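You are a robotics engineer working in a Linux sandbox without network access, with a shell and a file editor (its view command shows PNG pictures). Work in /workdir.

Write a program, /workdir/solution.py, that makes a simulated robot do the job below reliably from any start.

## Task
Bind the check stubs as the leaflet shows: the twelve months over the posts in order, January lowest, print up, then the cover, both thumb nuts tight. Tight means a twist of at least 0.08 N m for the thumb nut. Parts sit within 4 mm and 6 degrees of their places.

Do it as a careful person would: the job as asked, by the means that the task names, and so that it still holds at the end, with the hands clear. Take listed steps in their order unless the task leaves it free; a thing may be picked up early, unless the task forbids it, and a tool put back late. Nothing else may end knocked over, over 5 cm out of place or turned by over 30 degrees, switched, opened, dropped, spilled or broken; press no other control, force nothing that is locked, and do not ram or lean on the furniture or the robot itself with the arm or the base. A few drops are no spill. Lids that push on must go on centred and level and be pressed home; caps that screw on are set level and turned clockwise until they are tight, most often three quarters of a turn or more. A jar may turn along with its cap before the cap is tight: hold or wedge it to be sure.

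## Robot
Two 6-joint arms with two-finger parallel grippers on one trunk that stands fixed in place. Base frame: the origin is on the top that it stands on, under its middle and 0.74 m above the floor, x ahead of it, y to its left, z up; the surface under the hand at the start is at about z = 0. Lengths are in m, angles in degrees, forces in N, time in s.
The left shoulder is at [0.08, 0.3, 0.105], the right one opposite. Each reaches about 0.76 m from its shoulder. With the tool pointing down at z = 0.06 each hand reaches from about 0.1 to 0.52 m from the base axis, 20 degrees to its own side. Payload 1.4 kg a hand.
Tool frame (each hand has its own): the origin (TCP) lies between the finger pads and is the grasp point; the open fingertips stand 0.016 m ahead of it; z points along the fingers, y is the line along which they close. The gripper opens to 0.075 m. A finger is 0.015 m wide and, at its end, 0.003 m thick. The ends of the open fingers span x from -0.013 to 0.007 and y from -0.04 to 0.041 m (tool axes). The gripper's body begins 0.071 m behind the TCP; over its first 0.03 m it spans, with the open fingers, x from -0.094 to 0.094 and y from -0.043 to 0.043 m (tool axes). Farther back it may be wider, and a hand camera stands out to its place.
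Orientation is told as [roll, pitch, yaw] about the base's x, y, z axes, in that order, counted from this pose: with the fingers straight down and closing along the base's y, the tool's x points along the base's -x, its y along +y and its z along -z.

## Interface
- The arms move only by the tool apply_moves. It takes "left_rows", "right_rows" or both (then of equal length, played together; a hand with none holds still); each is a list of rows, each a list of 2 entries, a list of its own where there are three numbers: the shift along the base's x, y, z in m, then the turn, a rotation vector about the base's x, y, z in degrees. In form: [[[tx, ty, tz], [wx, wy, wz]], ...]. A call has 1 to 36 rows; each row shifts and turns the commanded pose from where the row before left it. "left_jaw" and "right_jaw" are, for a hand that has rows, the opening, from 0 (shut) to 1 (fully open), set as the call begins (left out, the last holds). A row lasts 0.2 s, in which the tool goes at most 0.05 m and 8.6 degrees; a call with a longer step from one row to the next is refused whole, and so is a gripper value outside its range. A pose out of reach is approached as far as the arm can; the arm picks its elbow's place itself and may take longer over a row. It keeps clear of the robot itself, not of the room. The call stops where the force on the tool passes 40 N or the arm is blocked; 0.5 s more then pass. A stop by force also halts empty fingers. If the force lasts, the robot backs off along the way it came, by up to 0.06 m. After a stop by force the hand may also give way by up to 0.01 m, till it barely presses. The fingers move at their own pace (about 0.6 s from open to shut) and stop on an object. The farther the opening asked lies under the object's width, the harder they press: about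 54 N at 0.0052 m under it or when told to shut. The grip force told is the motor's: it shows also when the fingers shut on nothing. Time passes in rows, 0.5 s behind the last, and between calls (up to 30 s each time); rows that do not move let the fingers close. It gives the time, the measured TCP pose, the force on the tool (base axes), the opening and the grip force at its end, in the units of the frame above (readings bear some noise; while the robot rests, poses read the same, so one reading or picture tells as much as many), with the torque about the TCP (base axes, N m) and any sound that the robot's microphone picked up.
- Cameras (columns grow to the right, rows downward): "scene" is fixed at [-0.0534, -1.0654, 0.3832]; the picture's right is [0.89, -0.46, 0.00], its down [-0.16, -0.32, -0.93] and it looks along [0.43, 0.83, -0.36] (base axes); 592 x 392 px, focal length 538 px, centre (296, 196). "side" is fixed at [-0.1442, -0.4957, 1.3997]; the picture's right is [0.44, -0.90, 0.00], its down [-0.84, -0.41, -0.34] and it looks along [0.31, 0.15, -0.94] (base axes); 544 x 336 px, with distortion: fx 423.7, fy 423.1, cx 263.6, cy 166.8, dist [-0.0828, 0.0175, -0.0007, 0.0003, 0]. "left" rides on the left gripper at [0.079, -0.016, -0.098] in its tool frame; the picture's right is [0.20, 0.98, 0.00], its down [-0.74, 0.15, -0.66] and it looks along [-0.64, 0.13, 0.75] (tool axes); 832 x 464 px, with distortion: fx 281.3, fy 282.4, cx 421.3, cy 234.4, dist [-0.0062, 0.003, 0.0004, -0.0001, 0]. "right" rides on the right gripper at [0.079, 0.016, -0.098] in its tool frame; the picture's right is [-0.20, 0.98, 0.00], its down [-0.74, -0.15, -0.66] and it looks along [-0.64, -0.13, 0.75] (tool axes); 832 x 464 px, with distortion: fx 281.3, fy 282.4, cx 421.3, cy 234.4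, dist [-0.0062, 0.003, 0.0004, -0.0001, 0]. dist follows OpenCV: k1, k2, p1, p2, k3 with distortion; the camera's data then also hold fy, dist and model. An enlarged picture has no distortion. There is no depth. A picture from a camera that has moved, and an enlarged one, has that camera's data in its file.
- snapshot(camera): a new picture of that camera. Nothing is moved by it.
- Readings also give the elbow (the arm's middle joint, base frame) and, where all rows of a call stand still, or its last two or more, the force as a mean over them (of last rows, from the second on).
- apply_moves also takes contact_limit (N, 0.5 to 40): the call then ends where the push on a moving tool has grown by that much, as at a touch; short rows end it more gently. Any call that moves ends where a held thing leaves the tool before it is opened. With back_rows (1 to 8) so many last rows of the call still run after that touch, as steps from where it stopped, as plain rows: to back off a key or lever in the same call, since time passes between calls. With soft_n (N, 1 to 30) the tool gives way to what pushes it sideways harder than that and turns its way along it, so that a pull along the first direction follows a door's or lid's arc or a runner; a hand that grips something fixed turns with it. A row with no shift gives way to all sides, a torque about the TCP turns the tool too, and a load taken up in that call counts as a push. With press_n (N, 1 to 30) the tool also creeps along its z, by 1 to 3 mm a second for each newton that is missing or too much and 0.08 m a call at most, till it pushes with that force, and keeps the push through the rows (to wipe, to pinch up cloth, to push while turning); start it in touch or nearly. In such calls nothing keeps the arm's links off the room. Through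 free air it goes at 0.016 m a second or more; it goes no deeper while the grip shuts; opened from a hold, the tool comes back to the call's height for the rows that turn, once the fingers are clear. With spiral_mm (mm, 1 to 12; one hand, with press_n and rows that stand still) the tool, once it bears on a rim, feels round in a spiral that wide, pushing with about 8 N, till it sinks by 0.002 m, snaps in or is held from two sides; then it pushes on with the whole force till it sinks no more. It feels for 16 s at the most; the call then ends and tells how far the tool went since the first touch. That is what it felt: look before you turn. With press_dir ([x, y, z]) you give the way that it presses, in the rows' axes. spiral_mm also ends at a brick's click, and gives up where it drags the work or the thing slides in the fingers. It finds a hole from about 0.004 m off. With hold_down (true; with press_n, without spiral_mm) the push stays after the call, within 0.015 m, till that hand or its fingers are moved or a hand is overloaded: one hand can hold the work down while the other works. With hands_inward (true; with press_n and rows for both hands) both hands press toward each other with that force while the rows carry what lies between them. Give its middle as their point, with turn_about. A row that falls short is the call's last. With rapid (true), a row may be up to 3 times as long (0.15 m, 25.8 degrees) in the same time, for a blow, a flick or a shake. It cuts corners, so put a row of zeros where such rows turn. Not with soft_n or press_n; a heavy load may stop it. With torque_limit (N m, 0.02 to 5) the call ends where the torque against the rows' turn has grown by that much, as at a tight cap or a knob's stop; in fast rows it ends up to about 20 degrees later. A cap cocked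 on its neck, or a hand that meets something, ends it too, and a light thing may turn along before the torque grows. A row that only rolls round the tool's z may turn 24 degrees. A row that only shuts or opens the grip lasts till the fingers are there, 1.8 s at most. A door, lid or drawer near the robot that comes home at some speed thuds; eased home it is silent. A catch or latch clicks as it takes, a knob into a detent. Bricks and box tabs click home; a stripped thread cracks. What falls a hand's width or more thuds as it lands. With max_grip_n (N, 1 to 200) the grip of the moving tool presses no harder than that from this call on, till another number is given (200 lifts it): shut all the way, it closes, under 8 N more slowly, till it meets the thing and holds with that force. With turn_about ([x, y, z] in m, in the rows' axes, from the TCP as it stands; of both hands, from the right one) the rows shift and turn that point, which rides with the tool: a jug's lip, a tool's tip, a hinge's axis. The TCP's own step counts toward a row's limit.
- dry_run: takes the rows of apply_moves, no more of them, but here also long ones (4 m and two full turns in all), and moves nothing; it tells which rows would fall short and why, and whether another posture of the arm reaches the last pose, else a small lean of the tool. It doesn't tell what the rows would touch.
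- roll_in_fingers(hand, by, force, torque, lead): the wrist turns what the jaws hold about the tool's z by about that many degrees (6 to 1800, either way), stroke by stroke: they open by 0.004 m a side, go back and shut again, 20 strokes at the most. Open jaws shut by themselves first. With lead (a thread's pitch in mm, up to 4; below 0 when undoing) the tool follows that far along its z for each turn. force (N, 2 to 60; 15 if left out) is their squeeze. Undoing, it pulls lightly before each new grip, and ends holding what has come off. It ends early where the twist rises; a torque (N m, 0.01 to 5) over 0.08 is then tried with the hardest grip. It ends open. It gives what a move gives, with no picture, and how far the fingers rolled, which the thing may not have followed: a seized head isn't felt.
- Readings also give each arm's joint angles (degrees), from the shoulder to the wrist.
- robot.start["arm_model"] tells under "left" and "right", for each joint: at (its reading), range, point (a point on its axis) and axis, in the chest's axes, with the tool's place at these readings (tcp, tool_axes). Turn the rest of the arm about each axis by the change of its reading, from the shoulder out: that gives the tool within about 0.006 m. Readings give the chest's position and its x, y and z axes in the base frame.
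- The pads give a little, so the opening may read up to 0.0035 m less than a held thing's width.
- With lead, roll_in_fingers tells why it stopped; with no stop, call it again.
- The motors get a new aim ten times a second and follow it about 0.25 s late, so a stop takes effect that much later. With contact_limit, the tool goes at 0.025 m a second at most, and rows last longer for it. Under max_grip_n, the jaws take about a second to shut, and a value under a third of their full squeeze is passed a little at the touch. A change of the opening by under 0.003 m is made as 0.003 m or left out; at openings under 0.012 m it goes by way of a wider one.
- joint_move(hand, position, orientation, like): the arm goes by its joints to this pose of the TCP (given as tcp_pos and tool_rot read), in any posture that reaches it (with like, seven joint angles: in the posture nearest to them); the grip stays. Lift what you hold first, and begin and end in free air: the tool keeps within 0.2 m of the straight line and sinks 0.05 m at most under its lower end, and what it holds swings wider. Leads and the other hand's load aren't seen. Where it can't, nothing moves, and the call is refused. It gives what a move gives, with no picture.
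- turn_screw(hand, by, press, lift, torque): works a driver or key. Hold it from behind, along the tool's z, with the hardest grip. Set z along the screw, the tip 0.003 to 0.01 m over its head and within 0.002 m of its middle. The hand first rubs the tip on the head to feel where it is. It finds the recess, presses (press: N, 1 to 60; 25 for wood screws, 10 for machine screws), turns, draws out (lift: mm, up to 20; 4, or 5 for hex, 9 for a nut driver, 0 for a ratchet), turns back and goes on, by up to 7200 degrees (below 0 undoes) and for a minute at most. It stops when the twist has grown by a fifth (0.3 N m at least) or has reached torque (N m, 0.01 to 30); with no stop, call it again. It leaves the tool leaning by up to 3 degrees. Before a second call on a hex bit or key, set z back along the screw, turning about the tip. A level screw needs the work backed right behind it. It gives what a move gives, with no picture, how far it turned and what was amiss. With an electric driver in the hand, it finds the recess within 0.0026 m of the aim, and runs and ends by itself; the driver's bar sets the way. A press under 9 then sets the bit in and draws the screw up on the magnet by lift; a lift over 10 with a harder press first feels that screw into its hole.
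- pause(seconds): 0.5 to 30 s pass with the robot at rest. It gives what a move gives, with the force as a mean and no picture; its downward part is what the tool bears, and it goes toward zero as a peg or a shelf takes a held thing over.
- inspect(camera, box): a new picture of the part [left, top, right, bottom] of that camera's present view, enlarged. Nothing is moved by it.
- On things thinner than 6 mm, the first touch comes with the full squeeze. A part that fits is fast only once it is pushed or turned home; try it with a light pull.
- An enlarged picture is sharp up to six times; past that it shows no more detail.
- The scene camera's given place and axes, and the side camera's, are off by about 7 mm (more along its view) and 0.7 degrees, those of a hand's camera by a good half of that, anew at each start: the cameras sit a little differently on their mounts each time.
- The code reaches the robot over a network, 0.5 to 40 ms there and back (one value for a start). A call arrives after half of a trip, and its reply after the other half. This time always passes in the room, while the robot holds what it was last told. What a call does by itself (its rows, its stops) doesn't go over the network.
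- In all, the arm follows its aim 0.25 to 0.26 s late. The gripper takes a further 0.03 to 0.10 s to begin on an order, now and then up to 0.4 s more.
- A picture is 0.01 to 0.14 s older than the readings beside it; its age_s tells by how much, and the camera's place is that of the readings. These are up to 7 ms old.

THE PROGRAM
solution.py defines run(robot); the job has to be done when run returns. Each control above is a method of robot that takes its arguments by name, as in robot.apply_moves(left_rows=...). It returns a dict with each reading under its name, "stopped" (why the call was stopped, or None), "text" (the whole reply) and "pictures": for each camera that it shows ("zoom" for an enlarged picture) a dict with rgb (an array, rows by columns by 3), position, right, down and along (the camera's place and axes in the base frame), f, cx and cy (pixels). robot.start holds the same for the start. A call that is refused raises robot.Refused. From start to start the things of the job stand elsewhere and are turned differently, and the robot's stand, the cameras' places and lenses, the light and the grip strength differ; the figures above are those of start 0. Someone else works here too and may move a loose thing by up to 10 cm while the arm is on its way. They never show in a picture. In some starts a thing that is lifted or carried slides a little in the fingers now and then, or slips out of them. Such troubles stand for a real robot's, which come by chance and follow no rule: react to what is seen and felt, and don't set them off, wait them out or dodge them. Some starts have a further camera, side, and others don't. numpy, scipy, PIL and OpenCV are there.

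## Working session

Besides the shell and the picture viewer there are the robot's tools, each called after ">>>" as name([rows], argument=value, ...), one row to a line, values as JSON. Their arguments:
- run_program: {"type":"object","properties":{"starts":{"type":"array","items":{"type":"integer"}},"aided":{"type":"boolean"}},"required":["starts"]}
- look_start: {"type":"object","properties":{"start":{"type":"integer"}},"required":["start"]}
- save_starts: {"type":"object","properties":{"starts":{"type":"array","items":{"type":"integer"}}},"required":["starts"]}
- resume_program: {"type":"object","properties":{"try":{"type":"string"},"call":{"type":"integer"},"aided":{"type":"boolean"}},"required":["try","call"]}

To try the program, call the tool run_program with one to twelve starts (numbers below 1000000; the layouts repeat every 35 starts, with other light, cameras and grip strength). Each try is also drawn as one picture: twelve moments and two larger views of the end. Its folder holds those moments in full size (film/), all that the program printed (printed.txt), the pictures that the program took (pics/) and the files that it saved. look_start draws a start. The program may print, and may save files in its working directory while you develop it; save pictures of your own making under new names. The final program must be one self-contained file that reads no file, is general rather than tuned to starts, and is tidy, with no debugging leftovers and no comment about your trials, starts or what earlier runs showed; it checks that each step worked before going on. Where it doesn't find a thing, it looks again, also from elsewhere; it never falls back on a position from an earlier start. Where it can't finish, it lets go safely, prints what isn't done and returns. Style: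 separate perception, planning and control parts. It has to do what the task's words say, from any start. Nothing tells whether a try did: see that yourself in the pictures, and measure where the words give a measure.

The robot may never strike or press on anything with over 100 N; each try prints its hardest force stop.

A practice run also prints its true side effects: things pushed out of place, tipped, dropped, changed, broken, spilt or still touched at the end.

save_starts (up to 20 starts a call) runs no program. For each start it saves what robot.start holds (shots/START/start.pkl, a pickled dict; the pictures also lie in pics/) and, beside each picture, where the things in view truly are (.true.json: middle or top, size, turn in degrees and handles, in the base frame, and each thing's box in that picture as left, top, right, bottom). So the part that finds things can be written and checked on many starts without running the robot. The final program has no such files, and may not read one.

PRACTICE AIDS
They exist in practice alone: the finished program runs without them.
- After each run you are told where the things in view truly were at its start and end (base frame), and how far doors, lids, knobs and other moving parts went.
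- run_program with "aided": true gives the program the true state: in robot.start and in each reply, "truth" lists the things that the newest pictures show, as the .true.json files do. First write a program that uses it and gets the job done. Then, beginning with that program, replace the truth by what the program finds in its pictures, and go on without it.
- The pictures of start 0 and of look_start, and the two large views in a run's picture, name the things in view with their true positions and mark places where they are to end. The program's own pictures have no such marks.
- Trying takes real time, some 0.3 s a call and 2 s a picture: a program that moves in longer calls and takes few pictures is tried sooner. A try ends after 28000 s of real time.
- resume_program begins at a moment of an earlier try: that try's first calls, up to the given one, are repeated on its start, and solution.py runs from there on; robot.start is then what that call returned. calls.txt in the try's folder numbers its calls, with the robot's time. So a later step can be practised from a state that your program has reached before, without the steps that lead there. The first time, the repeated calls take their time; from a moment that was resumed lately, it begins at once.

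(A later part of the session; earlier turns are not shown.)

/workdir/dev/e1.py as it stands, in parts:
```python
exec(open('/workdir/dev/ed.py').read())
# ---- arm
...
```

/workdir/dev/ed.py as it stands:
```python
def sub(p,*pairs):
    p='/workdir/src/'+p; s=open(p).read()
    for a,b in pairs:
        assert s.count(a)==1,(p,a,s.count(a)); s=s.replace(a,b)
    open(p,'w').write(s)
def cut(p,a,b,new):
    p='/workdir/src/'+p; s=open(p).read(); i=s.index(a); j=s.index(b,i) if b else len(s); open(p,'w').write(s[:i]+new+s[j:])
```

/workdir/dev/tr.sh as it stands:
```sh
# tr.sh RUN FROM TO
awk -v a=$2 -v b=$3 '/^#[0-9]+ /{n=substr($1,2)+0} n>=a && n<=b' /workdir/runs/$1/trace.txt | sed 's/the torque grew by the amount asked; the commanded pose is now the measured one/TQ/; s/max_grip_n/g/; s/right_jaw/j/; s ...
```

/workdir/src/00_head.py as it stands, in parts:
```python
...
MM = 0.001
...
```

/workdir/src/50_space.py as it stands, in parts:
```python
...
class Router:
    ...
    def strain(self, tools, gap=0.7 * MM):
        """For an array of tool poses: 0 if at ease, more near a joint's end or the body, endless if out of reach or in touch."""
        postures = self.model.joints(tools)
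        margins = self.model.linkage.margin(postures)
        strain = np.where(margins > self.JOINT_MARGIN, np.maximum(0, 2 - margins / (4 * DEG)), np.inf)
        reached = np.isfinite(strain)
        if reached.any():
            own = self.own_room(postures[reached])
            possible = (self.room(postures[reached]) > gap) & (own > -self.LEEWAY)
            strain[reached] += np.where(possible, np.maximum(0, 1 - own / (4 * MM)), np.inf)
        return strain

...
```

```bash
cd /workdir; cat > /tmp/e.py <<'F'
exec(open('/workdir/dev/ed.py').read())
sub('50_space.py',('np.maximum(0, 1 - own / (4 * MM))','np.maximum(0, 10 * MM - own) / (6 * MM)'))
F
python3 /tmp/e.py; bash dev/tr.sh 024_start207 108 146 190 | grep -v "^saw"; echo; bash dev/tr.sh 024_start179 126 134 190
```

```text
#108 r apply 8 d [-15.7 162. 117.5] t 190 [ 268.4 -145. 189.2] F [-0.9, -0.6, -1.5] T [0.07, 0.04, 0.06] w 51.2 15.9 
#109 snapshot right
held 0.993 149 [ 0.06 -0.12 0.18 0.05 -0.23 -0.2 ]
follow JANUARY True 0.859 122 [ 2.16 -0.42 1.24 -0.94 0.04 0.16] 14.3
follow FILE False 0.814 162 [ 0.84 -1.5 0.69 0.13 -0.28 0.22] 42.2
#110 r apply 5 d [56.3 0.7 -5.8] t 191 [ 324.9 -142.1 183.9] F [-4.1, -0.8, -3.1] T [-0.02, -0.01, -0.07] w 51.2 15.9 
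#111 r apply 1 d [ 0.2 -3.1 -0.5] t 192 [ 326.1 -144.3 184. ] F [0.3, 0.3, 0.2] T [0.0, -0.03, 0.0] w 51.2 14.8 
#112 r apply 1 d [-1. -0.9 -0.6] t 193 [ 324. -144.4 181.4] F [-2.5, -1.3, -2.3] T [0.06, 0.0, -0.03] w 51.2 16.2 
#113 snapshot right
held 0.953 143 [-0.02 -0.02 -0.01 -0.04 0.01 0.02]
follow JANUARY True 0.847 83 [-0.26 0.33 -0.74 -0.05 0.05 0.22] 2.48
follow FILE False 0.793 115 [ 1.3 -1.36 0.86 0.29 -0.22 0.32] 43.9
#114 r apply 1 d [ 0.6 0.5 -3.4] t 194 [ 325.3 -145.5 179.4] F [-2.4, -0.9, -1.2] T [0.06, -0.02, 0.03] w 51.2 16.3 
#115 r apply 1 d [-0.2 0.8 -1.4] t 195 [ 324.9 -144. 178.9] F [-0.8, -0.1, -0.4] T [0.0, 0.03, 0.04] w 51.2 16.1 
#116 r apply 1 d [-0.3 0.1 -0.9] t 195 [ 324.6 -144.8 176.4] F [1.0, 0.7, 0.8] T [0.01, 0.0, 0.01] w 51.2 16.2 
#117 r apply 1 d [0.3 0.4 1.6] t 196 [ 324.5 -144.7 176.8] F [-3.5, -1.8, -3.8] T [0.01, -0.02, -0.01] w 51.2 15.8 
#118 r apply 1 d [0.3 0.4 1.2] t 197 [ 325.4 -143.9 179.6] F [-1.4, -0.6, -1.5] T [0.01, 0.0, 0.0] w 51.2 15.9 
over the tips [-0.41 0.65 1.59 0.27 0.26 0.08]
#119 r apply 3 {'contact_limit': 14.0} d [ -0.8 -0.2 -13.6] t 198 [ 324.7 -143.2 175.7] F [1.5, 0.2, 6.8] T [-0.13, -0.03, 0.01] w 51.2 15.9 
#120 snapshot right
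held 0.973 146 [ 0.01 0. 0.14 0.04 -0.81 -0.01]
holes [[-0.82 0.51 0.9 ] [-0.82 0.46 1.05]]
#121 r apply 2 d [ 0.1 -0.1 7.1] t 199 [ 325. -143.4 176.1] F [-0.9, -0.7, 0.4] T [0.06, -0.04, 0.03] w 51.2 15.7 
#122 r apply 2 d [-0.3 -1. 6.8] t 200 [ 323.9 -144.7 179.9] F [-1.6, -0.7, -2.1] T [0.0, -0.06, 0.03] w 51.2 15.1 
#123 r apply 1 d [ 1.2 -0.4 3. ] t 201 [ 324.6 -144. 180.6] F [-2.6, -1.6, -2.3] T [-0.01, -0.04, 0.04] w 51.2 16.2 
#124 r apply 1 d [ 0.5 -1.1 2.3] t 201 [ 325.6 -145.7 183.9] F [-3.5, 0.1, -3.5] T [-0.05, -0.04, -0.08] w 51.2 16.2 
#125 snapshot right
held 0.987 148 [-0.01 0.01 -0.01 0. 0.01 0.01]
follow JANUARY True 0.868 79 [-0.3 0.19 -0.76 -0.05 0.1 0.08] 1.08
follow FILE False 0.832 124 [ 0.66 -1.36 1.07 0.18 -0.2 0.25] 39
#126 r apply 2 d [-0.3 0.6 -6.1] t 202 [ 325.6 -145.6 178.8] F [0.3, 0.7, 0.2] T [-0.02, -0.01, -0.03] w 51.2 16.2 
#127 r apply 1 d [-0.3 0.4 -1. ] t 203 [ 325.6 -145.1 177.5] F [1.1, 0.1, 0.3] T [-0.04, 0.01, 0.01] w 51.2 15.8 
over the tips [ 0.26 0.52 -0.26 0.02 0.07 0.03]
#128 r apply 3 {'contact_limit': 14.0} d [ -0.6 0.5 -11.7] t 204 [ 325. -145.2 175.4] F [0.8, -0.4, 6.8] T [-0.1, 0.01, 0.0] w 51.2 15.8 
#129 snapshot right
held 0.974 147 [-0.06 -0.02 0.07 0.14 -0.84 -0.02]
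holes [[0.36 0.43 0.8 ] [0.36 0.31 0.97]]
#130 r apply 2 d [ 0.1 -0.1 7.2] t 205 [ 324.9 -145.2 175.8] F [-0.3, 0.6, -0.4] T [0.0, -0.04, -0.04] w 51.2 15.8 
#131 r apply 2 d [0.2 0.1 6.9] t 206 [ 325. -144.9 180.1] F [-4.9, -0.7, -3.5] T [0.01, 0.01, -0.03] w 51.2 15.5 
#132 r apply 1 d [ 0.3 -0.6 2.6] t 207 [ 324.7 -144.6 180.9] F [-1.4, -0.6, -2.7] T [0.01, -0.05, 0.01] w 51.2 16 
#133 r apply 1 d [ 0.6 -1. 1.8] t 208 [ 325.9 -146.1 183.3] F [3.7, 2.2, 1.9] T [-0.03, 0.05, -0.06] w 51.2 15.8 
#134 snapshot right
held 0.974 147 [0.01 0. 0. 0.02 0. 0.01]
follow JANUARY True 0.904 85 [-0.2 0.15 -0.73 0. 0.1 0.11] 1
follow FILE False 0.855 130 [ 1.4 -1.4 1.16 0.28 -0.15 0.1 ] 39.6
#135 r apply 2 d [-0.7 0.4 -5.6] t 209 [ 325.3 -146. 179.5] F [1.9, 0.9, 1.6] T [-0.03, 0.01, -0.03] w 51.2 15.8 
#136 r apply 1 d [-0.4 0.7 -1.7] t 209 [ 324. -145.5 178.2] F [-1.0, -1.2, -0.9] T [-0.01, 0.01, -0.04] w 51.2 15.7 
#137 r apply 1 d [ 0.7 0.6 -0.4] t 210 [ 324.2 -144.9 177.6] F [2.6, 0.4, 1.7] T [0.0, 0.04, 0.05] w 51.2 15.7 
over the tips [-0. -0.53 -0.16 -0.01 0.04 0.2 ]
#138 r apply 3 {'contact_limit': 14.0} d [ 0.4 0.2 -11.8] t 211 [ 324.9 -145.3 175.2] F [-0.6, 0.3, 6.5] T [-0.06, 0.0, 0.0] w 51.2 16 
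#139 snapshot right
held 0.98 147 [-0.04 -0.01 0.1 0.02 -0.73 0. ]
holes [[-0.14 0.2 0.59] [-0.14 0.25 0.79]]
#140 r apply 2 d [ 0.1 -0.1 7.4] t 212 [ 325.3 -145.6 175.7] F [-2.1, -0.1, 1.0] T [0.04, -0.06, 0.01] w 51.2 16 
SETBACK FEBRUARY did not go over the posts
CHECKPOINT call 140 stack 1 real 381 s
#141 snapshot right
held 0.973 146 [-0. -0. 0.01 -0.02 0. 0.01]
follow JANUARY True 0.88 81 [-0.6 0.02 -0.67 -0.01 0.11 -0.02] 0.901
follow FILE False 0.864 127 [ 0.96 -1.36 0.76 0.26 -0.33 0.22] 39.2
#142 r apply 8 d [ -92. -28.9 -105.1] t 215 [ 234.1 -174.2 67.3] F [-0.9, 0.4, -1.3] T [-0.03, -0.01, -0.01] w 51.2 16.3 
#143 snapshot right
held 0.987 148 [ 0. 0.02 -0.03 -0.02 0.07 -0. ]
follow FILE True 0.694 111 [ 0.58 -0.95 0.94 -0.05 -0.36 0.08] 4.66
follow JANUARY True 0.937 163 [0.72 0.1 0.29 0.44 0.2 0.06] 12.7
#144 r apply 5 {'contact_limit': 14.0} d [ -1. 0.6 -40.1] t 218 [ 234.3 -172.8 28.1] F [-0.6, 0.4, 0.2] T [0.0, 0.02, 0.03] w 51.2 15.8 
#145 r apply 1 {'g': 200, 'j': 0.8} d [0. 0. 0.] t 219 [ 233.5 -173.4 27.2] F [0.7, 0.6, 0.8] T [-0.04, 0.03, 0.01] w 60.1 0.1 
#146 r apply 5 d [ 0.7 -0.6 45.1] t 220 [ 233.1 -173.6 71.5] F [-0.2, -0.5, -2.3] T [0.03, -0.05, 0.05] w 60.1 0 
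CHECKPOINT call 146 stack 1 real 392 s
MOVE FEBRUARY 0.237 right [-0.34 0. -0.94] [ 4.1 -0. 9.98] 0.065 False 

#126 l apply 5 d [ 0.4 0.1 48. ] t 204 [348.2 53.4 68.5] F [-1.0, 0.7, -1.9] T [0.01, -0.03, 0.0] w 51.2 16.3 
#127 snapshot left
held 0.878 129 [-0.45 0.17 0.67 0.05 0.02 -0.15]
follow FILE True 0.768 106 [ 1.89 -0.23 -0. 0.27 0.29 -0.24] 15.3
follow MARCH False 0.643 63 [ 0.24 0.76 0.24 -0.55 0.2 0.9 ] inf
saw FIL JUN OCT
#128 l apply 15 d [ -88.7 -189.3 121.2] t 208 [ 260.3 -136. 195.6] F [-1.0, 3.2, -1.9] T [-0.01, 0.02, 0.03] w 51.2 16.3 
#129 snapshot left
held 0.837 123 [-0.45 -0.06 0.27 -0.2 0.2 0.16]
follow MARCH True 0.859 73 [-0.44 0.19 0.19 0.28 0.14 0.11] 1.82
follow FILE True 0.815 106 [ 0.13 1.39 0.08 0.36 -0.32 -0.69] 15.8
saw AUG FIL JUL MAR SEP
#130 l apply 6 d [ 60.4 41.2 -11.2] t 210 [321.1 -95.3 182.5] F [-0.8, 1.7, -1.5] T [-0.01, -0.04, 0.05] w 51.2 16.3 
#131 l apply 1 d [0.7 1.1 1.8] t 211 [321.7 -93.9 183.7] F [2.3, -4.6, 2.6] T [0.02, 0.05, 0.02] w 51.2 15.8 
#132 snapshot left
held not fitted 0.796 117
held not fitted 0.796 117
SETBACK cannot see how APRIL lies in the fingers
CHECKPOINT call 132 stack 3 real 348 s
#133 snapshot left
held 0.803 118 [ 0.69 0.15 -0.33 -0.03 -0.2 -0.17]
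follow MARCH True 0.856 95 [-0.41 -0.21 0.4 0.08 0.24 0.23] 1.65
follow FILE True 0.767 102 [-0.36 -0.33 -0.64 -0.14 0.12 0.09] 6.31
saw COV FIL JUL MAR
#134 l apply 9 d [ -99.6 -93.3 -108.9] t 214 [ 222.2 -186.6 76.1] F [0.6, 1.0, -0.2] T [0.05, 0.03, 0.02] w 50.9 16.7 
```

```bash
cd /workdir; cat src/42_scene.py; cat src/05_parts.py
```

```text
@dataclass
class Look:
    """A hand camera's picture with the posture of its arm."""
    hand: str
    q: np.ndarray
    view: View


@dataclass
class Held:
    """A part in the fingers, with its pose in that hand's camera's frame."""
    name: str
    frame: np.ndarray


class Scene:
    """What is known of the table: the parts' poses, the stack, the surroundings."""
    LYING = np.r_[0.05, 0.05, 3 * MM, 3 * DEG, 3 * DEG, 20 * DEG]
    ANYHOW = np.r_[0.05, 0.05, 20 * MM, 20 * DEG, 20 * DEG, 20 * DEG]
    STANDING = np.r_[3 * MM, 3 * MM, 0.3 * MM, 0.1 * DEG, 0.1 * DEG, 1.5 * DEG]
    SET_DOWN = np.r_[3 * MM, 3 * MM, 1.2 * MM, 1 * DEG, 1 * DEG, 2 * DEG]
    JOSTLED = np.r_[0.6 * MM, 0.6 * MM, 0.05 * MM, 0.02 * DEG, 0.02 * DEG, 0.4 * DEG]
    THREADED = np.r_[0.5 * MM, 0.5 * MM, 0.8 * MM, 0.4 * DEG, 0.3 * DEG, 0.6 * DEG]
    GUESSED = covariance_of(np.array([2.0, 2.0, 5.0]) * MM, np.array([5.0, 4.0, 2.0]) * DEG)
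    LEVEL = np.diag([0.0, 0.0, (0.3 * MM) ** -2, (0.15 * DEG) ** -2, (0.15 * DEG) ** -2, 0.0])
    ABOVE_GROUND = np.diag([0.0, 0.0, (1.5 * MM) ** -2, 0.0, 0.0, 0.0])

    def __init__(self, belief):
        self.belief = belief
        self.things = belief.things
        self.stack, self.on_posts, self.tight = [], [], []
        self.last_seen = {}
        self.held = None
        self.mat = self.leaflet = None
        self.cloths = []

    def camera(self, look):
        model = self.belief.models[look.hand]
        return model.forward(look.q) @ model.mount

    def pictures(self, looks):
        return [(look.view, self.camera(look)) for look in looks]

    def loose_leaves(self):
        return [name for name in LEAVES if name in self.things and name not in self.stack]

    def loose_parts(self):
        return self.loose_leaves() + [name for name in NUTS if name in self.things and name not in self.on_posts]

    def filed(self):
        """The file and the things that move with it."""
        return [name for name in (FILE, *self.stack[-1:], *TIPS.values(), *self.on_posts) if name in self.things]

    def jostle(self, times=1.0):
        self.belief.loosen(self.filed(), times * self.JOSTLED)

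    def lose(self, name, frame=None):
        """A part is no longer where it was last thought to be."""
        self.last_seen[name] = self.things[name] if frame is None else frame
        self.belief.forget(name)
        if name in self.on_posts:
            self.on_posts.remove(name)

    def lose_file(self):
        for name in self.filed():
            self.last_seen[name] = self.things.pop(name)

    def bodies(self):
        """The file and the parts that are not in the stack, with their poses."""
        return {name: frame for name, frame in self.things.items() if name not in (*self.stack, *TIPS.values())}

    def footprints(self):
        return [corners_of(name, frame) for name, frame in self.bodies().items()]

    def seat(self, name):
        """Where the next leaf is to lie, or a nut to sit."""
        if name in NUTS:
            return self.things.get(TIPS[name], self.tip_of_post(name)) @ raised(NUT_SIZE[2] - THREAD_LENGTH)
        return self.things[FILE] @ pose(Z * stack_height(self.stack + [name]))

    def tip_of_post(self, name):
        return self.things[FILE] @ pose(HOLES[NUTS.index(name)] + Z * POST_HEIGHT)

    def post_through(self, frame):
        """If a nut in that pose sits on a post, the name of the nut that belongs there."""
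        for name in NUTS if COVER in self.stack and lean_of(frame) < 15 * DEG else ():
            local = carry(inverse(self.tip_of_post(name)), nut_middle(frame))
            if norm(local[:2]) < 7 * MM and abs(local[2]) < NUT_SIZE[2]:
                return name
        return None

    def nut_gap(self, frame):
        """How high the underside of a nut in that pose is over the cover."""
        return carry(inverse(self.things[COVER]) @ frame, -Z * NUT_SIZE[2])[2]

    def stack_corners(self):
        return carry(self.things[FILE], box_corners(COVER_SIZE * [-0.5, -0.5, 0], COVER_SIZE * [0.5, 0.5, 0]
                                                    + Z * stack_height(self.stack)))

    def ground_under(self, name, frame):
        """The height of the mat or the table where a part would lie flat on it; None across the mat's edge."""
        beyond = (np.abs(carry(inverse(self.mat), frame[:3, 3])[:2]) - MAT_SIZE[:2] / 2).max()
        if beyond < -12 * MM:
            return MAT_TOP
        corners = carry(inverse(self.mat), corners_of(name, frame))[:, :2]
        clear = (corners.min(0) > MAT_SIZE[:2] / 2 + 6 * MM) | (corners.max(0) < -MAT_SIZE[:2] / 2 - 6 * MM)
        return 0.0 if clear.any() else None

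    def level(self, name):
        """Takes it as known that a part lies flat, where the pictures agree with that, and that no leaf is sunk in the table."""
        frame, ground = self.things[name], self.ground_under(name, self.things[name])
        flat = flat_pose(*frame[:2, 3], (MAT_TOP / 2 if ground is None else ground) + size_of(name)[2], yaw_of(frame))
        allowed = 3 * self.belief.spread(name)[2:5] + [1.5 * MM, 1 * DEG, 1 * DEG]
        if ground is not None and (np.abs(difference(frame, flat)[2:5]) < allowed).all():
            self.belief.know(name, flat, self.LEVEL)
        elif name in LEAVES and frame[2, 3] < flat[2, 3]:
            self.belief.know(name, flat, self.ABOVE_GROUND)

    def fit(self, view, name, frame, covariance):
        if name in NUTS:
            return fit_nut(view, frame, covariance)
        if name in TIPS.values():
            view = at_scale(view, frame, 0.18 * MM)
            return fit_outline(view, functools.partial(tip_outline, view), frame, covariance)
        if name == FILE:
            return fit_outline(view, functools.partial(file_outline, view, stack_height(self.stack)), frame, covariance)
        return fit_outline(view, functools.partial(leaf_outline, view, name), frame, covariance)

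    def take(self, look, name, fit):
        """Takes in a fit; a thing that is new, or not where it was, begins afresh."""
        fresh = name not in self.things or self.belief.surprise(look.hand, look.q, name, fit) > 60
        frame = self.camera(look) @ fit.frame
        if fresh and self.mat is None:
            self.belief.place(name, flat_pose(*frame[:2, 3], MAT_TOP + 9 * MM, yaw_of(frame)), self.LYING)
        elif fresh:
            self.belief.place(name, frame, self.ANYHOW)
        self.belief.see(look.hand, look.q, name, fit)
        if fresh and self.mat is not None:
            self.level(name)
        for other in self.loose_leaves():
            if other != name and norm(self.things[other][:3, 3] - frame[:3, 3]) < 7 * MM:
                self.belief.forget(other)

    def discover(self, look, height=MAT_TOP + PAD_SIZE[2]):
        """Finds loose leaves by their holes and their print; tells which."""
        found, not_loose = {}, (*self.stack, self.held and self.held.name)
        for guess in leaf_guesses(look.view, self.camera(look), height):
            fit = self.fit(look.view, COVER if bears_label(look.view, guess) else MONTHS[0], guess, self.GUESSED)
            name = read_leaf(look.view, fit.frame) if fit.support > 0.8 and fit.count > 90 else None
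            if name and name not in not_loose and fit.count > found.get(name, Fit(guess)).count:
                found[name] = fit
        for name in sorted(found, key=lambda name: name not in self.things):
            self.take(look, name, found[name])
        return set(found)

    def nut_spots(self, looks):
        """Places at which to look for nuts: on the table, and on the stack."""
        pictures = self.pictures(looks)
        cloths = [carry(frame, box_corners(np.r_[-size / 2, 0], np.r_[size / 2, 0])) for frame, size in self.cloths]
        spots = nut_spots(pictures, self.footprints() + cloths, MAT_TOP)
        if self.stack:
            top = self.things[self.stack[-1]]
            mounted = [corners_of(name, self.things[name]) for name in self.on_posts]
            spots += [spot for spot in nut_spots(pictures, mounted, top[2, 3])
                      if (np.abs(carry(inverse(top), spot)) < COVER_SIZE / 2)[:2].all()]
        return spots

    def discover_nut(self, look, name, middle):
        """Looks for a nut about a point, in an enlarged picture; tells whether there is one, other than those known."""
        fit = find_nut(look.view, self.camera(look), middle)
        if fit is None:
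            return False
        frame = self.camera(look) @ fit.frame
        if any(norm(nut_middle(self.things[other]) - nut_middle(frame)) < 12 * MM
               for other in NUTS if other != name and other in self.things):
            return False
        mounted = self.post_through(frame)
        if mounted:
            self.put_on_post(mounted, self.seat(mounted) @ raised(np.clip(self.nut_gap(frame), NUT_HOME, NUT_ON)))
        else:
            self.belief.place(name, frame, self.ANYHOW)
            self.belief.see(look.hand, look.q, name, fit)
            self.level(name)
        return True

    def sighting(self, look, name):
        """The fit of a thing about where it is expected, and how surprising that is: endlessly, if the fit is poor."""
        frame, covariance = self.belief.expect(look.hand, look.q, name)
        fit = self.fit(look.view, name, frame, 4 * covariance)
        support, count = (0.8, 50) if name in (*self.loose_leaves(), *NUTS) else (0.65, 20)
        good = fit.support > support and fit.count > count
        return fit, self.belief.surprise(look.hand, look.q, name, fit) if good else math.inf

    def follow(self, look, name):
        """Looks for a thing where it is expected; tells whether it is there."""
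        fit, surprise = self.sighting(look, name)
        if name not in self.loose_leaves(): trace("follow", name, surprise < 30, fit.support, fit.count, difference(self.belief.expect(look.hand, look.q, name)[0], fit.frame) / MMDEG, surprise)
        if surprise < 30:
            self.belief.see(look.hand, look.q, name, fit)
        return surprise < 30

    def screened(self, look, bodies):
        """The look with what lies behind these bodies marked as hidden."""
        return Look(look.hand, look.q, look.view.without([carry(inverse(self.camera(look)), body) for body in bodies]))

    def observe(self, look, known=()):
        """Follows all the things that a picture shows, but for those just taken from it; tells which it saw."""
        if FILE not in self.things:
            return {name for name in self.loose_leaves() if name in known or self.follow(look, name)}
        beside = self.screened(look, [self.stack_corners()] if self.stack else [])
        seen = {name for name in self.loose_leaves() if name in known or self.follow(beside, name)}
        look = self.screened(look, [corners_of(name, self.things[name]) for name in self.on_posts])
        likeliest_first = sorted((FILE, *self.stack[-1:]), key=lambda name: self.sighting(look, name)[1])
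        return seen | {name for name in likeliest_first if self.follow(look, name)}

    def track_held(self, look):
        """Measures how the held part lies in the fingers; tells whether it could."""
        for shift, turn in ((1.5 * MM, np.array([1.5, 3, 1.5]) * DEG), (7 * MM, np.array([4, 12, 3]) * DEG)):
            fit = self.fit(look.view, self.held.name, self.held.frame, covariance_of(shift, turn))
            if fit.support > 0.8 and fit.count > 40:
                trace("held", fit.support, fit.count, difference(self.held.frame, fit.frame) / MMDEG)
                self.held.frame = fit.frame
                return True
            trace("held not fitted", fit.support, fit.count)
        return False

    def find_on_posts(self, look, name, height=0.0):
        """Looks for a leaf on the posts, about that high over its seat; gives its fit or None."""
        frame = inverse(self.camera(look)) @ self.seat(name) @ raised(height)
        fit = self.fit(look.view, name, frame, covariance_of(np.array([1.5, 1.5, 3]) * MM, np.array([4, 2, 1.5]) * DEG))
        trace("on posts", height, fit.support, fit.count, difference(frame, fit.frame) / MMDEG, read_leaf(look.view, fit.frame))
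        return fit if fit.support > 0.7 and fit.count > 60 and read_leaf(look.view, fit.frame) in (name, None) else None

    def put_on_stack(self, look, name, fit):
        for under in self.stack[-1:]:
            self.belief.forget(under)
        self.belief.attach(name, FILE, self.seat(name), self.THREADED)
        self.stack.append(name)
        self.belief.see(look.hand, look.q, name, fit)

    def put_on_post(self, name, frame):
        self.on_posts.append(name)
        self.belief.attach(name, COVER, pose(frame[:3, 3], self.things[FILE][:3, :3]), 2 * self.THREADED)

    def find_file(self, looks):
        """Finds the file by the outline of its base or its top leaf, and which way it faces by its posts."""
        pictures, height = self.pictures(looks), stack_height(self.stack)
        top = rectangle_edge(size_of(self.stack[-1] if self.stack else FILE))[::4]
        leaves = [] if self.stack else [corners_of(name, self.things[name]) for name in self.loose_leaves()]
        tops = Mosaic(pictures, MAT_TOP + BASE_SIZE[2] + height, leaves).search(top, np.arange(0, 180, 3) * DEG)
        most, best = 25, None
        for top, about in itertools.product(tops, (0.0, math.pi)):
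            frame = top @ flat_pose(0, 0, -height, about)
            fits = [self.fit(view, name, inverse(camera) @ frame @ raised(rise), covariance_of(3 * MM, 1.2 * DEG))
                    for view, camera in pictures for name, rise in zip((FILE, *self.stack[-1:]), (0.0, height))]
            worth = sum(fit.count * (fit.support - 0.6) for fit in fits if fit.support > 0.7)
            if worth > most:
                most, best = worth, frame
        if best is not None:
            self.belief.place(FILE, best, self.STANDING)
            for name in (*self.stack[-1:], *self.on_posts):
                self.belief.attach(name, FILE, best @ inverse(self.last_seen[FILE]) @ self.last_seen[name], self.THREADED)
        return best is not None

    def take_stock(self, looks):
        """Calibrates the arms on their first pictures and finds what lies on the table; tells whether it could."""
        fingers = {hand: find_fingers([look.view for look in looks if look.hand == hand], inverse(model.mount))
                   for hand, model in self.belief.models.items()}
        self.mat = None
        self.replay(looks, fingers, self.discover)
        self.mat = find_mat(self.pictures(looks))
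        if self.mat is None:
            return False
        self.belief.doubt()
        for name in self.things:
            self.level(name)
        self.replay(looks, fingers, lambda look: self.observe(look, self.discover(look)))
        pictures = self.pictures(looks)
        self.mat = find_mat(pictures)
        taken = self.footprints() + [carry(self.mat, box_corners(-MAT_SIZE / 2, MAT_SIZE / 2))]
        self.leaflet, self.cloths = find_leaflet(pictures, self.mat, taken), find_cloths(pictures, taken)
        self.find_file(looks)
        return True

    def replay(self, looks, fingers, examine):
        for hand, fit in fingers.items():
            self.belief.trust_home(hand, 3 * MM)
            self.belief.see_fingers(hand, fit)
        for look in looks:
            self.belief.moved(look.hand, [look.q])
            hide_gripper(look.view, inverse(self.belief.models[look.hand].mount), FULL_OPENING)
            examine(look)
# ================================================================ the parts

MONTHS = ("JANUARY", "FEBRUARY", "MARCH", "APRIL", "MAY", "JUNE", "JULY", "AUGUST",
          "SEPTEMBER", "OCTOBER", "NOVEMBER", "DECEMBER")
COVER, FILE = "COVER", "FILE"
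LEAVES = MONTHS + (COVER,)
NUTS = ("FIRST NUT", "SECOND NUT")
TIPS = {"FIRST NUT": "FIRST TIP", "SECOND NUT": "SECOND TIP"}

# Each part has its frame in the middle of its top face; x runs along the print.
PAD_SIZE = np.array([105.0, 52.0, 10.0]) * MM
COVER_SIZE = np.array([109.0, 54.0, 8.0]) * MM
BASE_SIZE = np.array([130.0, 75.0, 12.0]) * MM
NUT_SIZE = np.array([19.2, 19.2, 13.0]) * MM
NUT_TEETH, TOOTH_DEPTH, BORE_RADIUS = 24, 0.6 * MM, 2.9 * MM
HOLES = np.array([[-35.0, 14.0, 0.0], [35.0, 14.0, 0.0]]) * MM
HOLE_RADIUS = 3.8 * MM
LABEL_SIZE, LABEL_MIDDLE = (70 * MM, 22 * MM), (0.0, -11 * MM, 0.0)
POST_HEIGHT, POST_RADIUS = 137 * MM, 2.9 * MM
THREAD_LENGTH, THREAD_RADIUS, TIP_RADIUS = 10.2 * MM, 2.5 * MM, 1.55 * MM
# How high a nut stands over the cover where its thread begins and where it ends, and the turns between.
NUT_ON, NUT_HOME, NUT_TURNS = 7 * MM, 2 * MM, 6
DASHES, DASH_SIZE = np.array([[-46.5, -25.0, 0.0], [46.5, -25.0, 0.0]]) * MM, (12 * MM, 2 * MM)
MAT_SIZE = np.array([287.0, 680.0, 6.0]) * MM
MAT_TOP = MAT_SIZE[2]
LEAFLET_WIDTH, LEAFLET_HEIGHT, LEAFLET_LEAN = 0.42, 0.32, 28 * DEG
CLOTH_HEIGHT = 80 * MM


def size_of(name):
    if name in NUTS:
        return NUT_SIZE
    return {COVER: COVER_SIZE, FILE: BASE_SIZE}.get(name, PAD_SIZE)


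def bounds_of(name):
    """Two opposite corners of the box round a part, in its frame."""
    return size_of(name) * [-0.5, -0.5, -1.0], size_of(name) * [0.5, 0.5, 0.0]


def corners_of(name, frame):
    return carry(frame, box_corners(*bounds_of(name)))


def stack_height(names):
    return sum(size_of(name)[2] for name in names)
```

```bash
cd /workdir; cat runs/02[2-4]_start*/trace.txt | grep -A1 "^held not" | grep -v "^--" | cut -c1-80 | head -60; cat runs/024_start*/trace.txt | grep "^held [01]" | awk '{print int($2*20)/20}' | sort -n | uniq -c;  bash dev/tr.sh 024_start199 36 46 170 | grep -v "^saw"; bash dev/tr.sh 024_start199 176 183 170 | grep -v "^saw"; grep MOVE runs/024_start199/trace.txt | head -8
```

```text
held not fitted 0.384 61
held 0.949 148 [ 0.95  0.03 -2.06  0.69 11.28  0.5 ]
held not fitted 0.799 119
held not fitted 0.799 119
holes [[  1.05  -0.58 -13.13] [  1.05  -0.64 -13.41]]
held not fitted 0.374 34
held 0.977 84 [ -0.21   1.68   3.   -17.34  -2.3    0.35]
held not fitted 0.481 74
held not fitted 0.464 70
holes [[-0.22 -0.41 -9.6 ] [-0.22 -0.31 -9.74]]
held not fitted 0.727 104
held not fitted 0.727 104
holes [[ 0.34  0.7  -9.45] [ 0.34  0.58 -9.51]]
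held not fitted 0.797 118
held not fitted 0.797 118
holes [[  0.06  -0.01 -11.07] [  0.06  -0.09 -11.3 ]]
held not fitted 0.778 119
held not fitted 0.778 119
holes [[  0.19   0.99 -11.57] [  0.19   0.7  -11.83]]
held not fitted 0.389 37
held 0.949 94 [ 0.85  3.62  3.33  9.78 30.33  2.66]
held not fitted 0.794 77
held 0.951 98 [-0.03 -1.29  0.15  0.48 -0.18 -0.  ]
held not fitted 0.756 96
held not fitted 0.485 50
#530 l apply 3  d [ 0.1  0.2 17.2] t 661 [336.8 -13.  186.6] F [-0.7, 2.1, -1.7]
held not fitted 0.35 35
held 0.989 92 [ 3.84 -3.37  0.27 14.68 39.44  5.29]
held not fitted 0.781 118
held not fitted 0.781 118
holes [[ -0.99  -1.4  -11.2 ] [ -0.99  -1.18 -11.24]]
held not fitted 0.796 117
held not fitted 0.796 117
SETBACK cannot see how APRIL lies in the fingers
held not fitted 0.762 112
held not fitted 0.762 112
holes [[ -0.69  -0.08 -10.17] [ -0.69  -0.22 -10.65]]
held not fitted 0.788 123
held not fitted 0.788 123
holes [[-0.01 -1.16 -8.57] [-0.01 -1.29 -9.08]]
held not fitted 0.789 120
held not fitted 0.77 117
holes [[ -0.14  -0.01 -12.01] [ -0.14   0.15 -12.53]]
held not fitted 0.756 118
held not fitted 0.756 118
holes [[ -0.84  -1.08  -9.97] [ -0.84  -0.96 -10.38]]
held not fitted 0.732 112
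held not fitted 0.732 112
holes [[  0.91   0.49 -14.28] [  0.91   0.64 -14.6 ]]
held not fitted 0.767 112
held not fitted 0.774 113
holes [[ -0.93   0.67 -10.17] [ -0.93   0.77 -10.57]]
held not fitted 0.664 97
held not fitted 0.671 98
holes [[  0.2    0.5  -11.18] [  0.2    0.33 -11.33]]
held not fitted 0.74 108
held not fitted 0.74 108
holes [[ -0.11   0.48 -10.14] [ -0.11   0.5  -10.28]]
     35 0.8
     81 0.85
    230 0.9
    422 0.95
     68 1
#36 r apply 1 d [1.1 1.3 2. ] t 88 [ 356.9 -524.9 40.7] F [0.1, -0.2, 0.0] T [0.01, -0.01, 0.01] w 65.1 0.1 
#37 r apply 2 {'contact_limit': 14.0} d [ 0.9 0.4 -11.4] t 89 [ 357.8 -525. 31.5] F [1.2, -0.4, 0.6] T [0.04, 0.04, 0.01] w 65.1 0.1 
#38 r apply 1 d [ 0.1 0.3 -2.2] t 90 [ 358. -524.9 30.3] F [-0.1, -0.7, 0.0] T [0.03, 0.01, 0.02] w 65.1 0.1 
#39 r apply 1 d [-0.1 0.2 -1. ] t 91 [ 357.7 -524.6 29.5] F [-1.3, 1.7, -0.4] T [0.01, 0.0, 0.03] w 65.1 0 
#40 r apply 1 {'g': 20.0, 'j': 0.0} d [0. 0. 0.] t 92 [ 357.9 -524.1 29.4] F [1.0, -1.0, 0.8] T [-0.03, 0.08, 0.02] w 51.5 19.6 
#41 r apply 5 d [ 0.7 0.4 47. ] t 93 [ 359.1 -523.8 71.5] F [-0.1, -0.1, -1.8] T [0.01, 0.01, 0.02] w 51.5 19.4 
#42 snapshot right
held 0.982 110 [ 0.71 0.13 0.47 0.27 -0.35 -0.29]
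follow FILE False 0 0 [0. 0. 0. 0. 0. 0.] inf
#43 r apply 14 d [-66.5 316.6 112.2] t 97 [ 293.6 -206.7 187.2] F [1.8, 0.4, 1.0] T [0.03, -0.03, 0.04] w 51.5 19.8 
#44 snapshot right
held 0.979 138 [-0.41 0.02 -4.27 -0.26 -1.7 0. ]
follow FILE True 0.803 57 [-2.07 -1.79 -0.25 -0.13 0.07 -0.1 ] 0.926
SETBACK JANUARY cannot be brought over the posts as it is held
CHECKPOINT call 44 stack 0 real 195 s
#45 snapshot right
held 0.979 139 [ 0. -0. -0.02 -0.02 -0.02 -0. ]
follow FILE True 0.795 58 [ 1.85 0.08 -0.15 -0.51 -0.2 -0.08] 2.58
#46 r apply 28 d [ -75.6 -42.5 -115. ] t 104 [ 217.5 -248. 72.7] F [2.6, 1.4, 0.9] T [-0.01, -0.03, 0.0] w 51.5 19.3 
#176 r apply 4 {'contact_limit': 14.0} d [ -0.6 0.5 -31.4] t 247 [102.5 24.7 40.5] F [-0.1, 0.1, 0.3] T [-0.02, 0.03, 0.03] w 65.5 0.1 
#177 snapshot right
follow FILE False 0 0 [0. 0. 0. 0. 0. 0.] inf
follow APRIL False 0 0 [0. 0. 0. 0. 0. 0.] inf
#178 r apply 1 d [ 0.2 -1.4 -2.2] t 248 [102.4 23.7 37.6] F [0.6, 0.8, 0.5] T [0.01, 0.01, 0.0] w 65.5 0.1 
#179 r apply 3 {'contact_limit': 14.0} d [ 0.1 -0.3 -12.3] t 249 [102.9 23.3 25.9] F [-0.1, 0.1, 0.1] T [-0.01, 0.03, 0.04] w 65.5 0.1 
#180 r apply 1 {'g': 20.0, 'j': 0.0} d [0. 0. 0.] t 251 [102.7 22.4 24.6] F [0.8, -0.5, 1.0] T [-0.04, -0.01, 0.05] w 51.5 19.3 
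#181 r apply 5 d [ 0.9 -0.3 45.9] t 252 [104. 21.7 66. ] F [1.3, 0.2, -0.9] T [0.03, -0.02, -0.03] w 51.5 19.6 
#182 snapshot right
held 1 149 [-0.26 -0.59 0.55 0.18 -0.17 -0.03]
follow FILE False 0 0 [0. 0. 0. 0. 0. 0.] inf
follow APRIL False 0 0 [0. 0. 0. 0. 0. 0.] inf
SETBACK MAY cannot be brought over the posts as it is held
CHECKPOINT call 182 stack 4 real 399 s
#183 snapshot right
held 1 150 [-0. -0. 0.01 0.02 0. 0. ]
follow FILE False 0 0 [0. 0. 0. 0. 0. 0.] inf
follow APRIL False 0 0 [0. 0. 0. 0. 0. 0.] inf
MOVE JANUARY 4.7 right [-0.17  0.   -0.98] [2.08 0.   8.66] 0.065 False 
MOVE JANUARY 2.49 right [-0.34  0.   -0.94] [-9.9  -0.    9.98] 0.065 False 
MOVE FEBRUARY 5.06 right [-0.17  0.   -0.98] [-39.92  -0.     9.81] 0.065 False 
MOVE MARCH 2.72 right [-0.26  0.   -0.97] [-10.89  -0.     9.97] 0.065 False 
MOVE APRIL 3.44 right [-0.17  0.   -0.98] [-25.92  -0.     9.81] 0.065 False 
MOVE MAY 3.34 right [-0.09  0.   -1.  ] [-12.95   0.     8.55] 0.065 False 
MOVE MAY 4.55 right [-0.17  0.   -0.98] [-11.92   0.     8.66] 0.065 False 
MOVE JUNE 2.48 right [-0.34  0.   -0.94] [-9.9  -0.    9.98] 0.065 False 
```

```bash
cd /workdir; grep -B4 -A9 "held not fitted 0.481 74" runs/02[2-4]_start*/trace.txt | cut -c1-220; sed -n 1,177p src/32_edges.py | grep -n "class Fit" -A12; grep -n "def fit_outline" -A48 src/32_edges.py
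```

```text
runs/022_start159/trace.txt-#110 r apply 1  d [-1.2  0.1 -1.8] t 173 [ 321.6 -149.8  173.4] F [1.7, 0.5, -0.2] T [0.02, 0.01, 0.01] w 50.9 17  
runs/022_start159/trace.txt-over the tips [ 0.06  0.54 -0.26  0.09 -0.19  0.13]
runs/022_start159/trace.txt-#111 r apply 3 {'contact_limit': 14.0} d [ -0.6   0.1 -11.7] t 174 [ 320.9 -149.9  160.9] F [0.9, 0.0, 0.0] T [0.05, -0.04, 0.02] w 50.9 17.1  
runs/022_start159/trace.txt-#112 snapshot right
runs/022_start159/trace.txt:held not fitted 0.481 74
runs/022_start159/trace.txt-held not fitted 0.464 70
runs/022_start159/trace.txt-holes [[-0.22 -0.41 -9.6 ] [-0.22 -0.31 -9.74]]
runs/022_start159/trace.txt-#113 r apply 5 {'contact_limit': 14.0} d [  0.1   0.2 -58.1] t 177 [ 320.9 -149.7  105.2] F [0.0, 0.3, 0.9] T [-0.02, 0.0, 0.01] w 50.9 17.2  
runs/022_start159/trace.txt-released at [ 0.15 -0.07 51.63]
runs/022_start159/trace.txt-#114 r apply 1 {'max_grip_n': 200, 'right_jaw': 0.8666666666666667} d [0. 0. 0.] t 178 [ 320.8 -149.7  105.2] F [-0.1, 0.3, 0.7] T [-0.02, -0.01, 0.0] w 65.0 0.1  
runs/022_start159/trace.txt-#115 r apply 5  d [ 0.1 -0.  55.7] t 179 [ 320.6 -149.7  160.6] F [1.2, 0.5, 0.7] T [0.0, 0.0, -0.03] w 65.0 0  
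runs/022_start159/trace.txt-#116 snapshot right
runs/022_start159/trace.txt-#117 r apply 3  d [ 0.4 -0.3 17.2] t 180 [ 320.8 -150.1  177. ] F [-2.0, 0.6, -1.2] T [-0.04, -0.06, -0.09] w 65.0 0.1  
runs/022_start159/trace.txt-on posts 0 0.85 119 [-1.72 -0.73 -0.33 -0.15  0.19  0.02] MARCH
139:class Fit:
140-    """A pose in the camera's frame, its information matrix, and the share and number of edges that agree."""
141-    frame: np.ndarray
142-    information: np.ndarray = field(default_factory=lambda: np.zeros((6, 6)))
143-    support: float = 0.0
144-    count: int = 0
145-
146-
147-def covariance_of(shift, turn):
148-    return np.diag(np.r_[np.broadcast_to(shift, 3), np.broadcast_to(turn, 3)] ** 2.0)
149-
150-
151-def fit_outline(view, outline_at, expected, covariance):
151:def fit_outline(view, outline_at, expected, covariance):
152-    """Fits a model to the picture's edges. `outline_at` gives the model's outline for a pose."""
153-    frame = expected
154-    outline = outline_at(frame)
155-    slopes = edge_slopes(view, outline.points, edge_normals(view, outline, frame)[1], frame)
156-    reach = min(2.5 * np.sqrt(np.percentile(((slopes @ covariance) * slopes).sum(1), 80)), 60.0)
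157-    while reach > 1.5:
158-        profiles = Profiles(view, outline_at(frame), frame, reach + 1)
159-        if profiles.count < 8:
160-            return Fit(expected)
161-        frame = nudge(frame, profiles.consensus(covariance, difference(frame, expected)))
162-        reach *= 0.35
163-    stiffness = np.linalg.inv(covariance) / 9
164-    for tolerance in (1.5, 0.9, 0.6):
165-        profiles = Profiles(view, outline_at(frame), frame, 2.5)
166-        if profiles.count < 8:
167-            return Fit(expected)
168-        found, offsets = profiles.nearest()
169-        step, hold = np.zeros(6), stiffness @ difference(frame, expected)
170-        for _ in range(4):
171-            misses = offsets - profiles.slopes @ step
172-            weighted = profiles.slopes.T * found / (1 + (misses / tolerance) ** 2) ** 2 / 0.8 ** 2
173-            information = weighted @ profiles.slopes
174-            step = np.linalg.solve(information + stiffness, weighted @ offsets + hold)
175-        frame = nudge(frame, step)
176-    agree = int((found & (np.abs(misses) < 0.8)).sum())
177-    return Fit(frame, information, agree / profiles.count, agree)
```

```bash
cd /workdir; grep -h "SETBACK" runs/02[0-4]_start*/printed.txt | sed 's/call [0-9]* //; s/JANUARY\|FEBRUARY\|MARCH\|APRIL\|MAY\|JUNE\|JULY\|AUGUST\|SEPTEMBER\|OCTOBER\|NOVEMBER\|DECEMBER\|COVER/LEAF/; s/FIRST NUT\|SECOND NUT/NUT/' | sort | uniq -c | sort -rn; grep "not in the fingers" runs/02[0-4]_start*/printed.txt; ls -d runs/02[0-4]_*; cat src/34_leaves.py src/36_print.py
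```

```text
     13 SETBACK NUT is not in the fingers
     10 SETBACK the fingers did not get down beside LEAF
     10 SETBACK the arm was stopped on its way
      8 SETBACK LEAF is not in the fingers
      7 SETBACK LEAF is not where it was
      6 SETBACK the hand was stopped on its way down
      6 SETBACK the file is not where it was
      5 SETBACK LEAF has moved
      4 SETBACK the fingers did not get down beside NUT
      4 SETBACK NUT is not where it was
      2 SETBACK no grip found for LEAF
      2 SETBACK NUT was not found
      2 SETBACK NUT cannot be set on its post as it is held
      2 SETBACK LEAF cannot be brought over the posts as it is held
      1 SETBACK no grip found for NUT
      1 SETBACK cannot see how NUT lies in the fingers
      1 SETBACK cannot see how LEAF lies in the fingers
      1 SETBACK LEAF did not go over the posts
runs/022_start151/printed.txt:call 181 SETBACK MAY is not in the fingers
runs/022_start155/printed.txt:call 488 SETBACK DECEMBER is not in the fingers
runs/022_start155/printed.txt:call 556 SETBACK FIRST NUT is not in the fingers
runs/022_start155/printed.txt:call 943 SETBACK SECOND NUT is not in the fingers
runs/022_start155/printed.txt:call 1024 SETBACK SECOND NUT is not in the fingers
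runs/022_start155/printed.txt:call 1104 SETBACK SECOND NUT is not in the fingers
runs/022_start155/printed.txt:call 1187 SETBACK SECOND NUT is not in the fingers
runs/022_start157/printed.txt:call 531 SETBACK FIRST NUT is not in the fingers
runs/022_start165/printed.txt:call 255 SETBACK AUGUST is not in the fingers
runs/022_start169/printed.txt:call 372 SETBACK OCTOBER is not in the fingers
runs/022_start169/printed.txt:call 582 SETBACK FIRST NUT is not in the fingers
runs/022_start169/printed.txt:call 670 SETBACK FIRST NUT is not in the fingers
runs/022_start169/printed.txt:call 751 SETBACK FIRST NUT is not in the fingers
runs/022_start169/printed.txt:call 829 SETBACK FIRST NUT is not in the fingers
runs/022_start169/printed.txt:call 909 SETBACK FIRST NUT is not in the fingers
runs/022_start169/printed.txt:call 1073 SETBACK FIRST NUT is not in the fingers
runs/022_start169/printed.txt:call 1243 SETBACK FIRST NUT is not in the fingers
runs/024_start179/printed.txt:call 311 SETBACK SEPTEMBER is not in the fingers
runs/024_start199/printed.txt:call 184 SETBACK MAY is not in the fingers
runs/024_start199/printed.txt:call 255 SETBACK JULY is not in the fingers
runs/024_start199/printed.txt:call 399 SETBACK NOVEMBER is not in the fingers
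runs/020_start105
runs/020_start120
runs/020_start133
runs/021_start120
runs/022_start141
runs/022_start148
runs/022_start150
runs/022_start151
runs/022_start154
runs/022_start155
runs/022_start157
runs/022_start159
runs/022_start160
runs/022_start165
runs/022_start167
runs/022_start169
runs/023_start150
runs/024_start177
runs/024_start179
runs/024_start182
runs/024_start184
runs/024_start185
runs/024_start190
runs/024_start193
runs/024_start194
runs/024_start199
runs/024_start201
runs/024_start207
runs/024_start209
READING_RANGE = 0.52


def leaf_outline(view, name, frame):
    size = size_of(name)
    edges = [slab_edges(view, frame, rectangle_edge(size), size[2])]
    edges += [circle_edge(hole, HOLE_RADIUS, 1) for hole in HOLES]
    if name == COVER:
        edges.append(rectangle_edge(LABEL_SIZE, LABEL_MIDDLE, -1))
    return joined(edges)


def face_colour(view, frame):
    """The colour of the blank strip between a leaf's holes."""
    strip, shown = view.face(frame @ pose((0, 16 * MM, 0)), (52 * MM, 10 * MM), 2 * MM)
    return np.median(strip[shown], axis=0) if shown.sum() > 5 else None


def dark_spots(plan):
    """Round dark spots of a hole's size that have an even, brighter surround."""
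    light = np.log(plan.rgb.mean(2) + 12)
    response = cv2.GaussianBlur(light, (0, 0), 5.0) - cv2.GaussianBlur(light, (0, 0), 2.2)
    spots = peaks_of(response * plan.shown, 7, 0.05)[:3000].astype(np.float32)
    if not len(spots):
        return spots
    angle = np.arange(16) * math.pi / 8
    ring = spots[:, None] + 7.0 * np.column_stack([np.cos(angle), np.sin(angle)]).astype(np.float32)
    smooth = cv2.GaussianBlur(light, (0, 0), 1.0)
    around = np.sort(cv2.remap(smooth, ring, None, cv2.INTER_LINEAR), axis=1)
    middle = cv2.remap(smooth, spots[:, None], None, cv2.INTER_LINEAR)[:, 0]
    depth = around[:, 8] - middle
    return spots[(depth > 0.17) & (around[:, 1] - middle > 0.55 * depth) & (around[:, 14] - around[:, 8] < 0.5 * depth)]


def leaf_guesses(view, camera, height):
    """Poses, in the camera's frame, of leaves at about that height whose holes two dark spots could be."""
    plan = PlanView(view, camera, height)
    span = HOLES[1, 0] - HOLES[0, 0]
    for left, right in itertools.permutations(plan.place(dark_spots(plan)), 2):
        apart = math.dist(left, right)
        if 0.8 * span < apart < 1.25 * span:
            middle = camera[:3, 3] + ((left + right) / 2 - camera[:3, 3]) * span / apart
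            frame = flat_pose(*middle, math.atan2(right[1] - left[1], right[0] - left[0]))
            guess = inverse(camera) @ frame @ pose(-HOLES.mean(0))
            if norm(guess[:3, 3]) < READING_RANGE and looks_printed(view, guess):
                yield guess


def looks_printed(view, frame):
    """Whether the face is blank between the holes and has print below them."""
    face, shown = view.face(frame, (80 * MM, 44 * MM), 1 * MM)
    if shown.mean() < 0.7:
        return False
    light = np.log(face.mean(2) + 12)
    detail = light - cv2.GaussianBlur(light, (0, 0), 5.0)
    blank, printed = (light[2:13, 14:66] - cv2.blur(light[2:13, 14:66], (13, 11))).std(), detail[16:34, 14:66].std()
    return blank < 0.1 and printed > 2 * blank and printed > 0.03


def bears_label(view, frame):
    """Whether the face is dark with a light label, as the cover's is."""
    label, shown = view.face(frame @ pose(LABEL_MIDDLE), np.multiply(LABEL_SIZE, 0.85), 2 * MM)
    colour = face_colour(view, frame)
    return colour is not None and shown.mean() > 0.6 and np.median(label[shown]) > 1.6 * colour.mean()
# Widths of the bold capitals on the pads, in thousandths of the type size.
LETTER_WIDTHS = {"E": 667, "F": 611, "G": 778, "I": 278, "J": 556, "L": 611, "M": 833, "O": 778,
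                 "P": 667, "S": 667, "T": 611, "V": 667, "Y": 667}
KERNING = {"AY": -92, "LY": -92, "RY": -37, "TO": -18}
PRINT_STEP = 0.5 * MM
PRINT_BAND = (96 * MM, 19 * MM)
PRINT_MIDDLE = (0.0, -2 * MM, 0.0)
QUARTER_HUES = (208.0, 102.0, 50.0, 352.0)


@functools.cache
def word_picture(word):
    """The word as it is printed: centred, as large as fits, ink = 1."""
    widths = [LETTER_WIDTHS.get(letter, 722) for letter in word]
    steps = [width + KERNING.get(word[i:i + 2], 0) for i, width in enumerate(widths)]
    scale = 8 * min(0.090 / sum(steps), 0.0235 / 1000) / PRINT_STEP
    shape = [8 * round(length / PRINT_STEP) for length in PRINT_BAND]
    sheet = np.zeros(shape[::-1], np.float32)
    left, height = (shape[0] - scale * sum(steps)) / 2, round(700 * scale)
    for letter, width, step in zip(word, widths, steps):
        glyph = np.zeros((160, 160), np.uint8)
        cv2.putText(glyph, letter, (20, 130), cv2.FONT_HERSHEY_SIMPLEX, 4, 255, 20)
        x, y, w, h = cv2.boundingRect(glyph)
        bearing = 15 if letter in "AJTVY" else 55
        glyph = cv2.resize(glyph[y:y + h, x:x + w], (round((width - 2 * bearing) * scale), height))
        top, start = (shape[1] - height) // 2, round(left + bearing * scale)
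        sheet[top:top + height, start:start + glyph.shape[1]] += glyph / 255
        left += step * scale
    small = cv2.resize(np.minimum(sheet, 1), None, fx=1 / 8, fy=1 / 8, interpolation=cv2.INTER_AREA)
    return cv2.GaussianBlur(small, (0, 0), 1.2)


def month_scores(view, frame):
    """How well the print and the colour of a pad agree with each month."""
    band, shown = view.face(frame @ pose(PRINT_MIDDLE), np.add(PRINT_BAND, 2 * MM), PRINT_STEP)
    colour = face_colour(view, frame)
    if shown.mean() < 0.8 or colour is None:
        return np.zeros(len(MONTHS))
    light = cv2.GaussianBlur(band.mean(2), (0, 0), 0.8)
    paper = cv2.blur(cv2.dilate(light, np.ones((19, 19))), (19, 19))
    ink = np.where(shown, 1 - light / (paper + 1), 0).astype(np.float32)
    scores = np.array([cv2.matchTemplate(ink, word_picture(month), cv2.TM_CCOEFF_NORMED).max() for month in MONTHS])
    hue = cv2.cvtColor(colour.reshape(1, 1, 3) / 255, cv2.COLOR_RGB2HSV)[0, 0, 0]
    off_colour = np.abs(wrap((np.repeat(QUARTER_HUES, 3) - hue) * DEG)) > 45 * DEG
    return scores - 0.2 * off_colour


def read_leaf(view, frame):
    """The name of the leaf that has this pose in the picture; None if it cannot be told."""
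    if bears_label(view, frame):
        return COVER
    scores = month_scores(view, frame)
    second, best = np.sort(scores)[-2:]
    return MONTHS[scores.argmax()] if best > 0.68 and best > second + 0.04 else None
```

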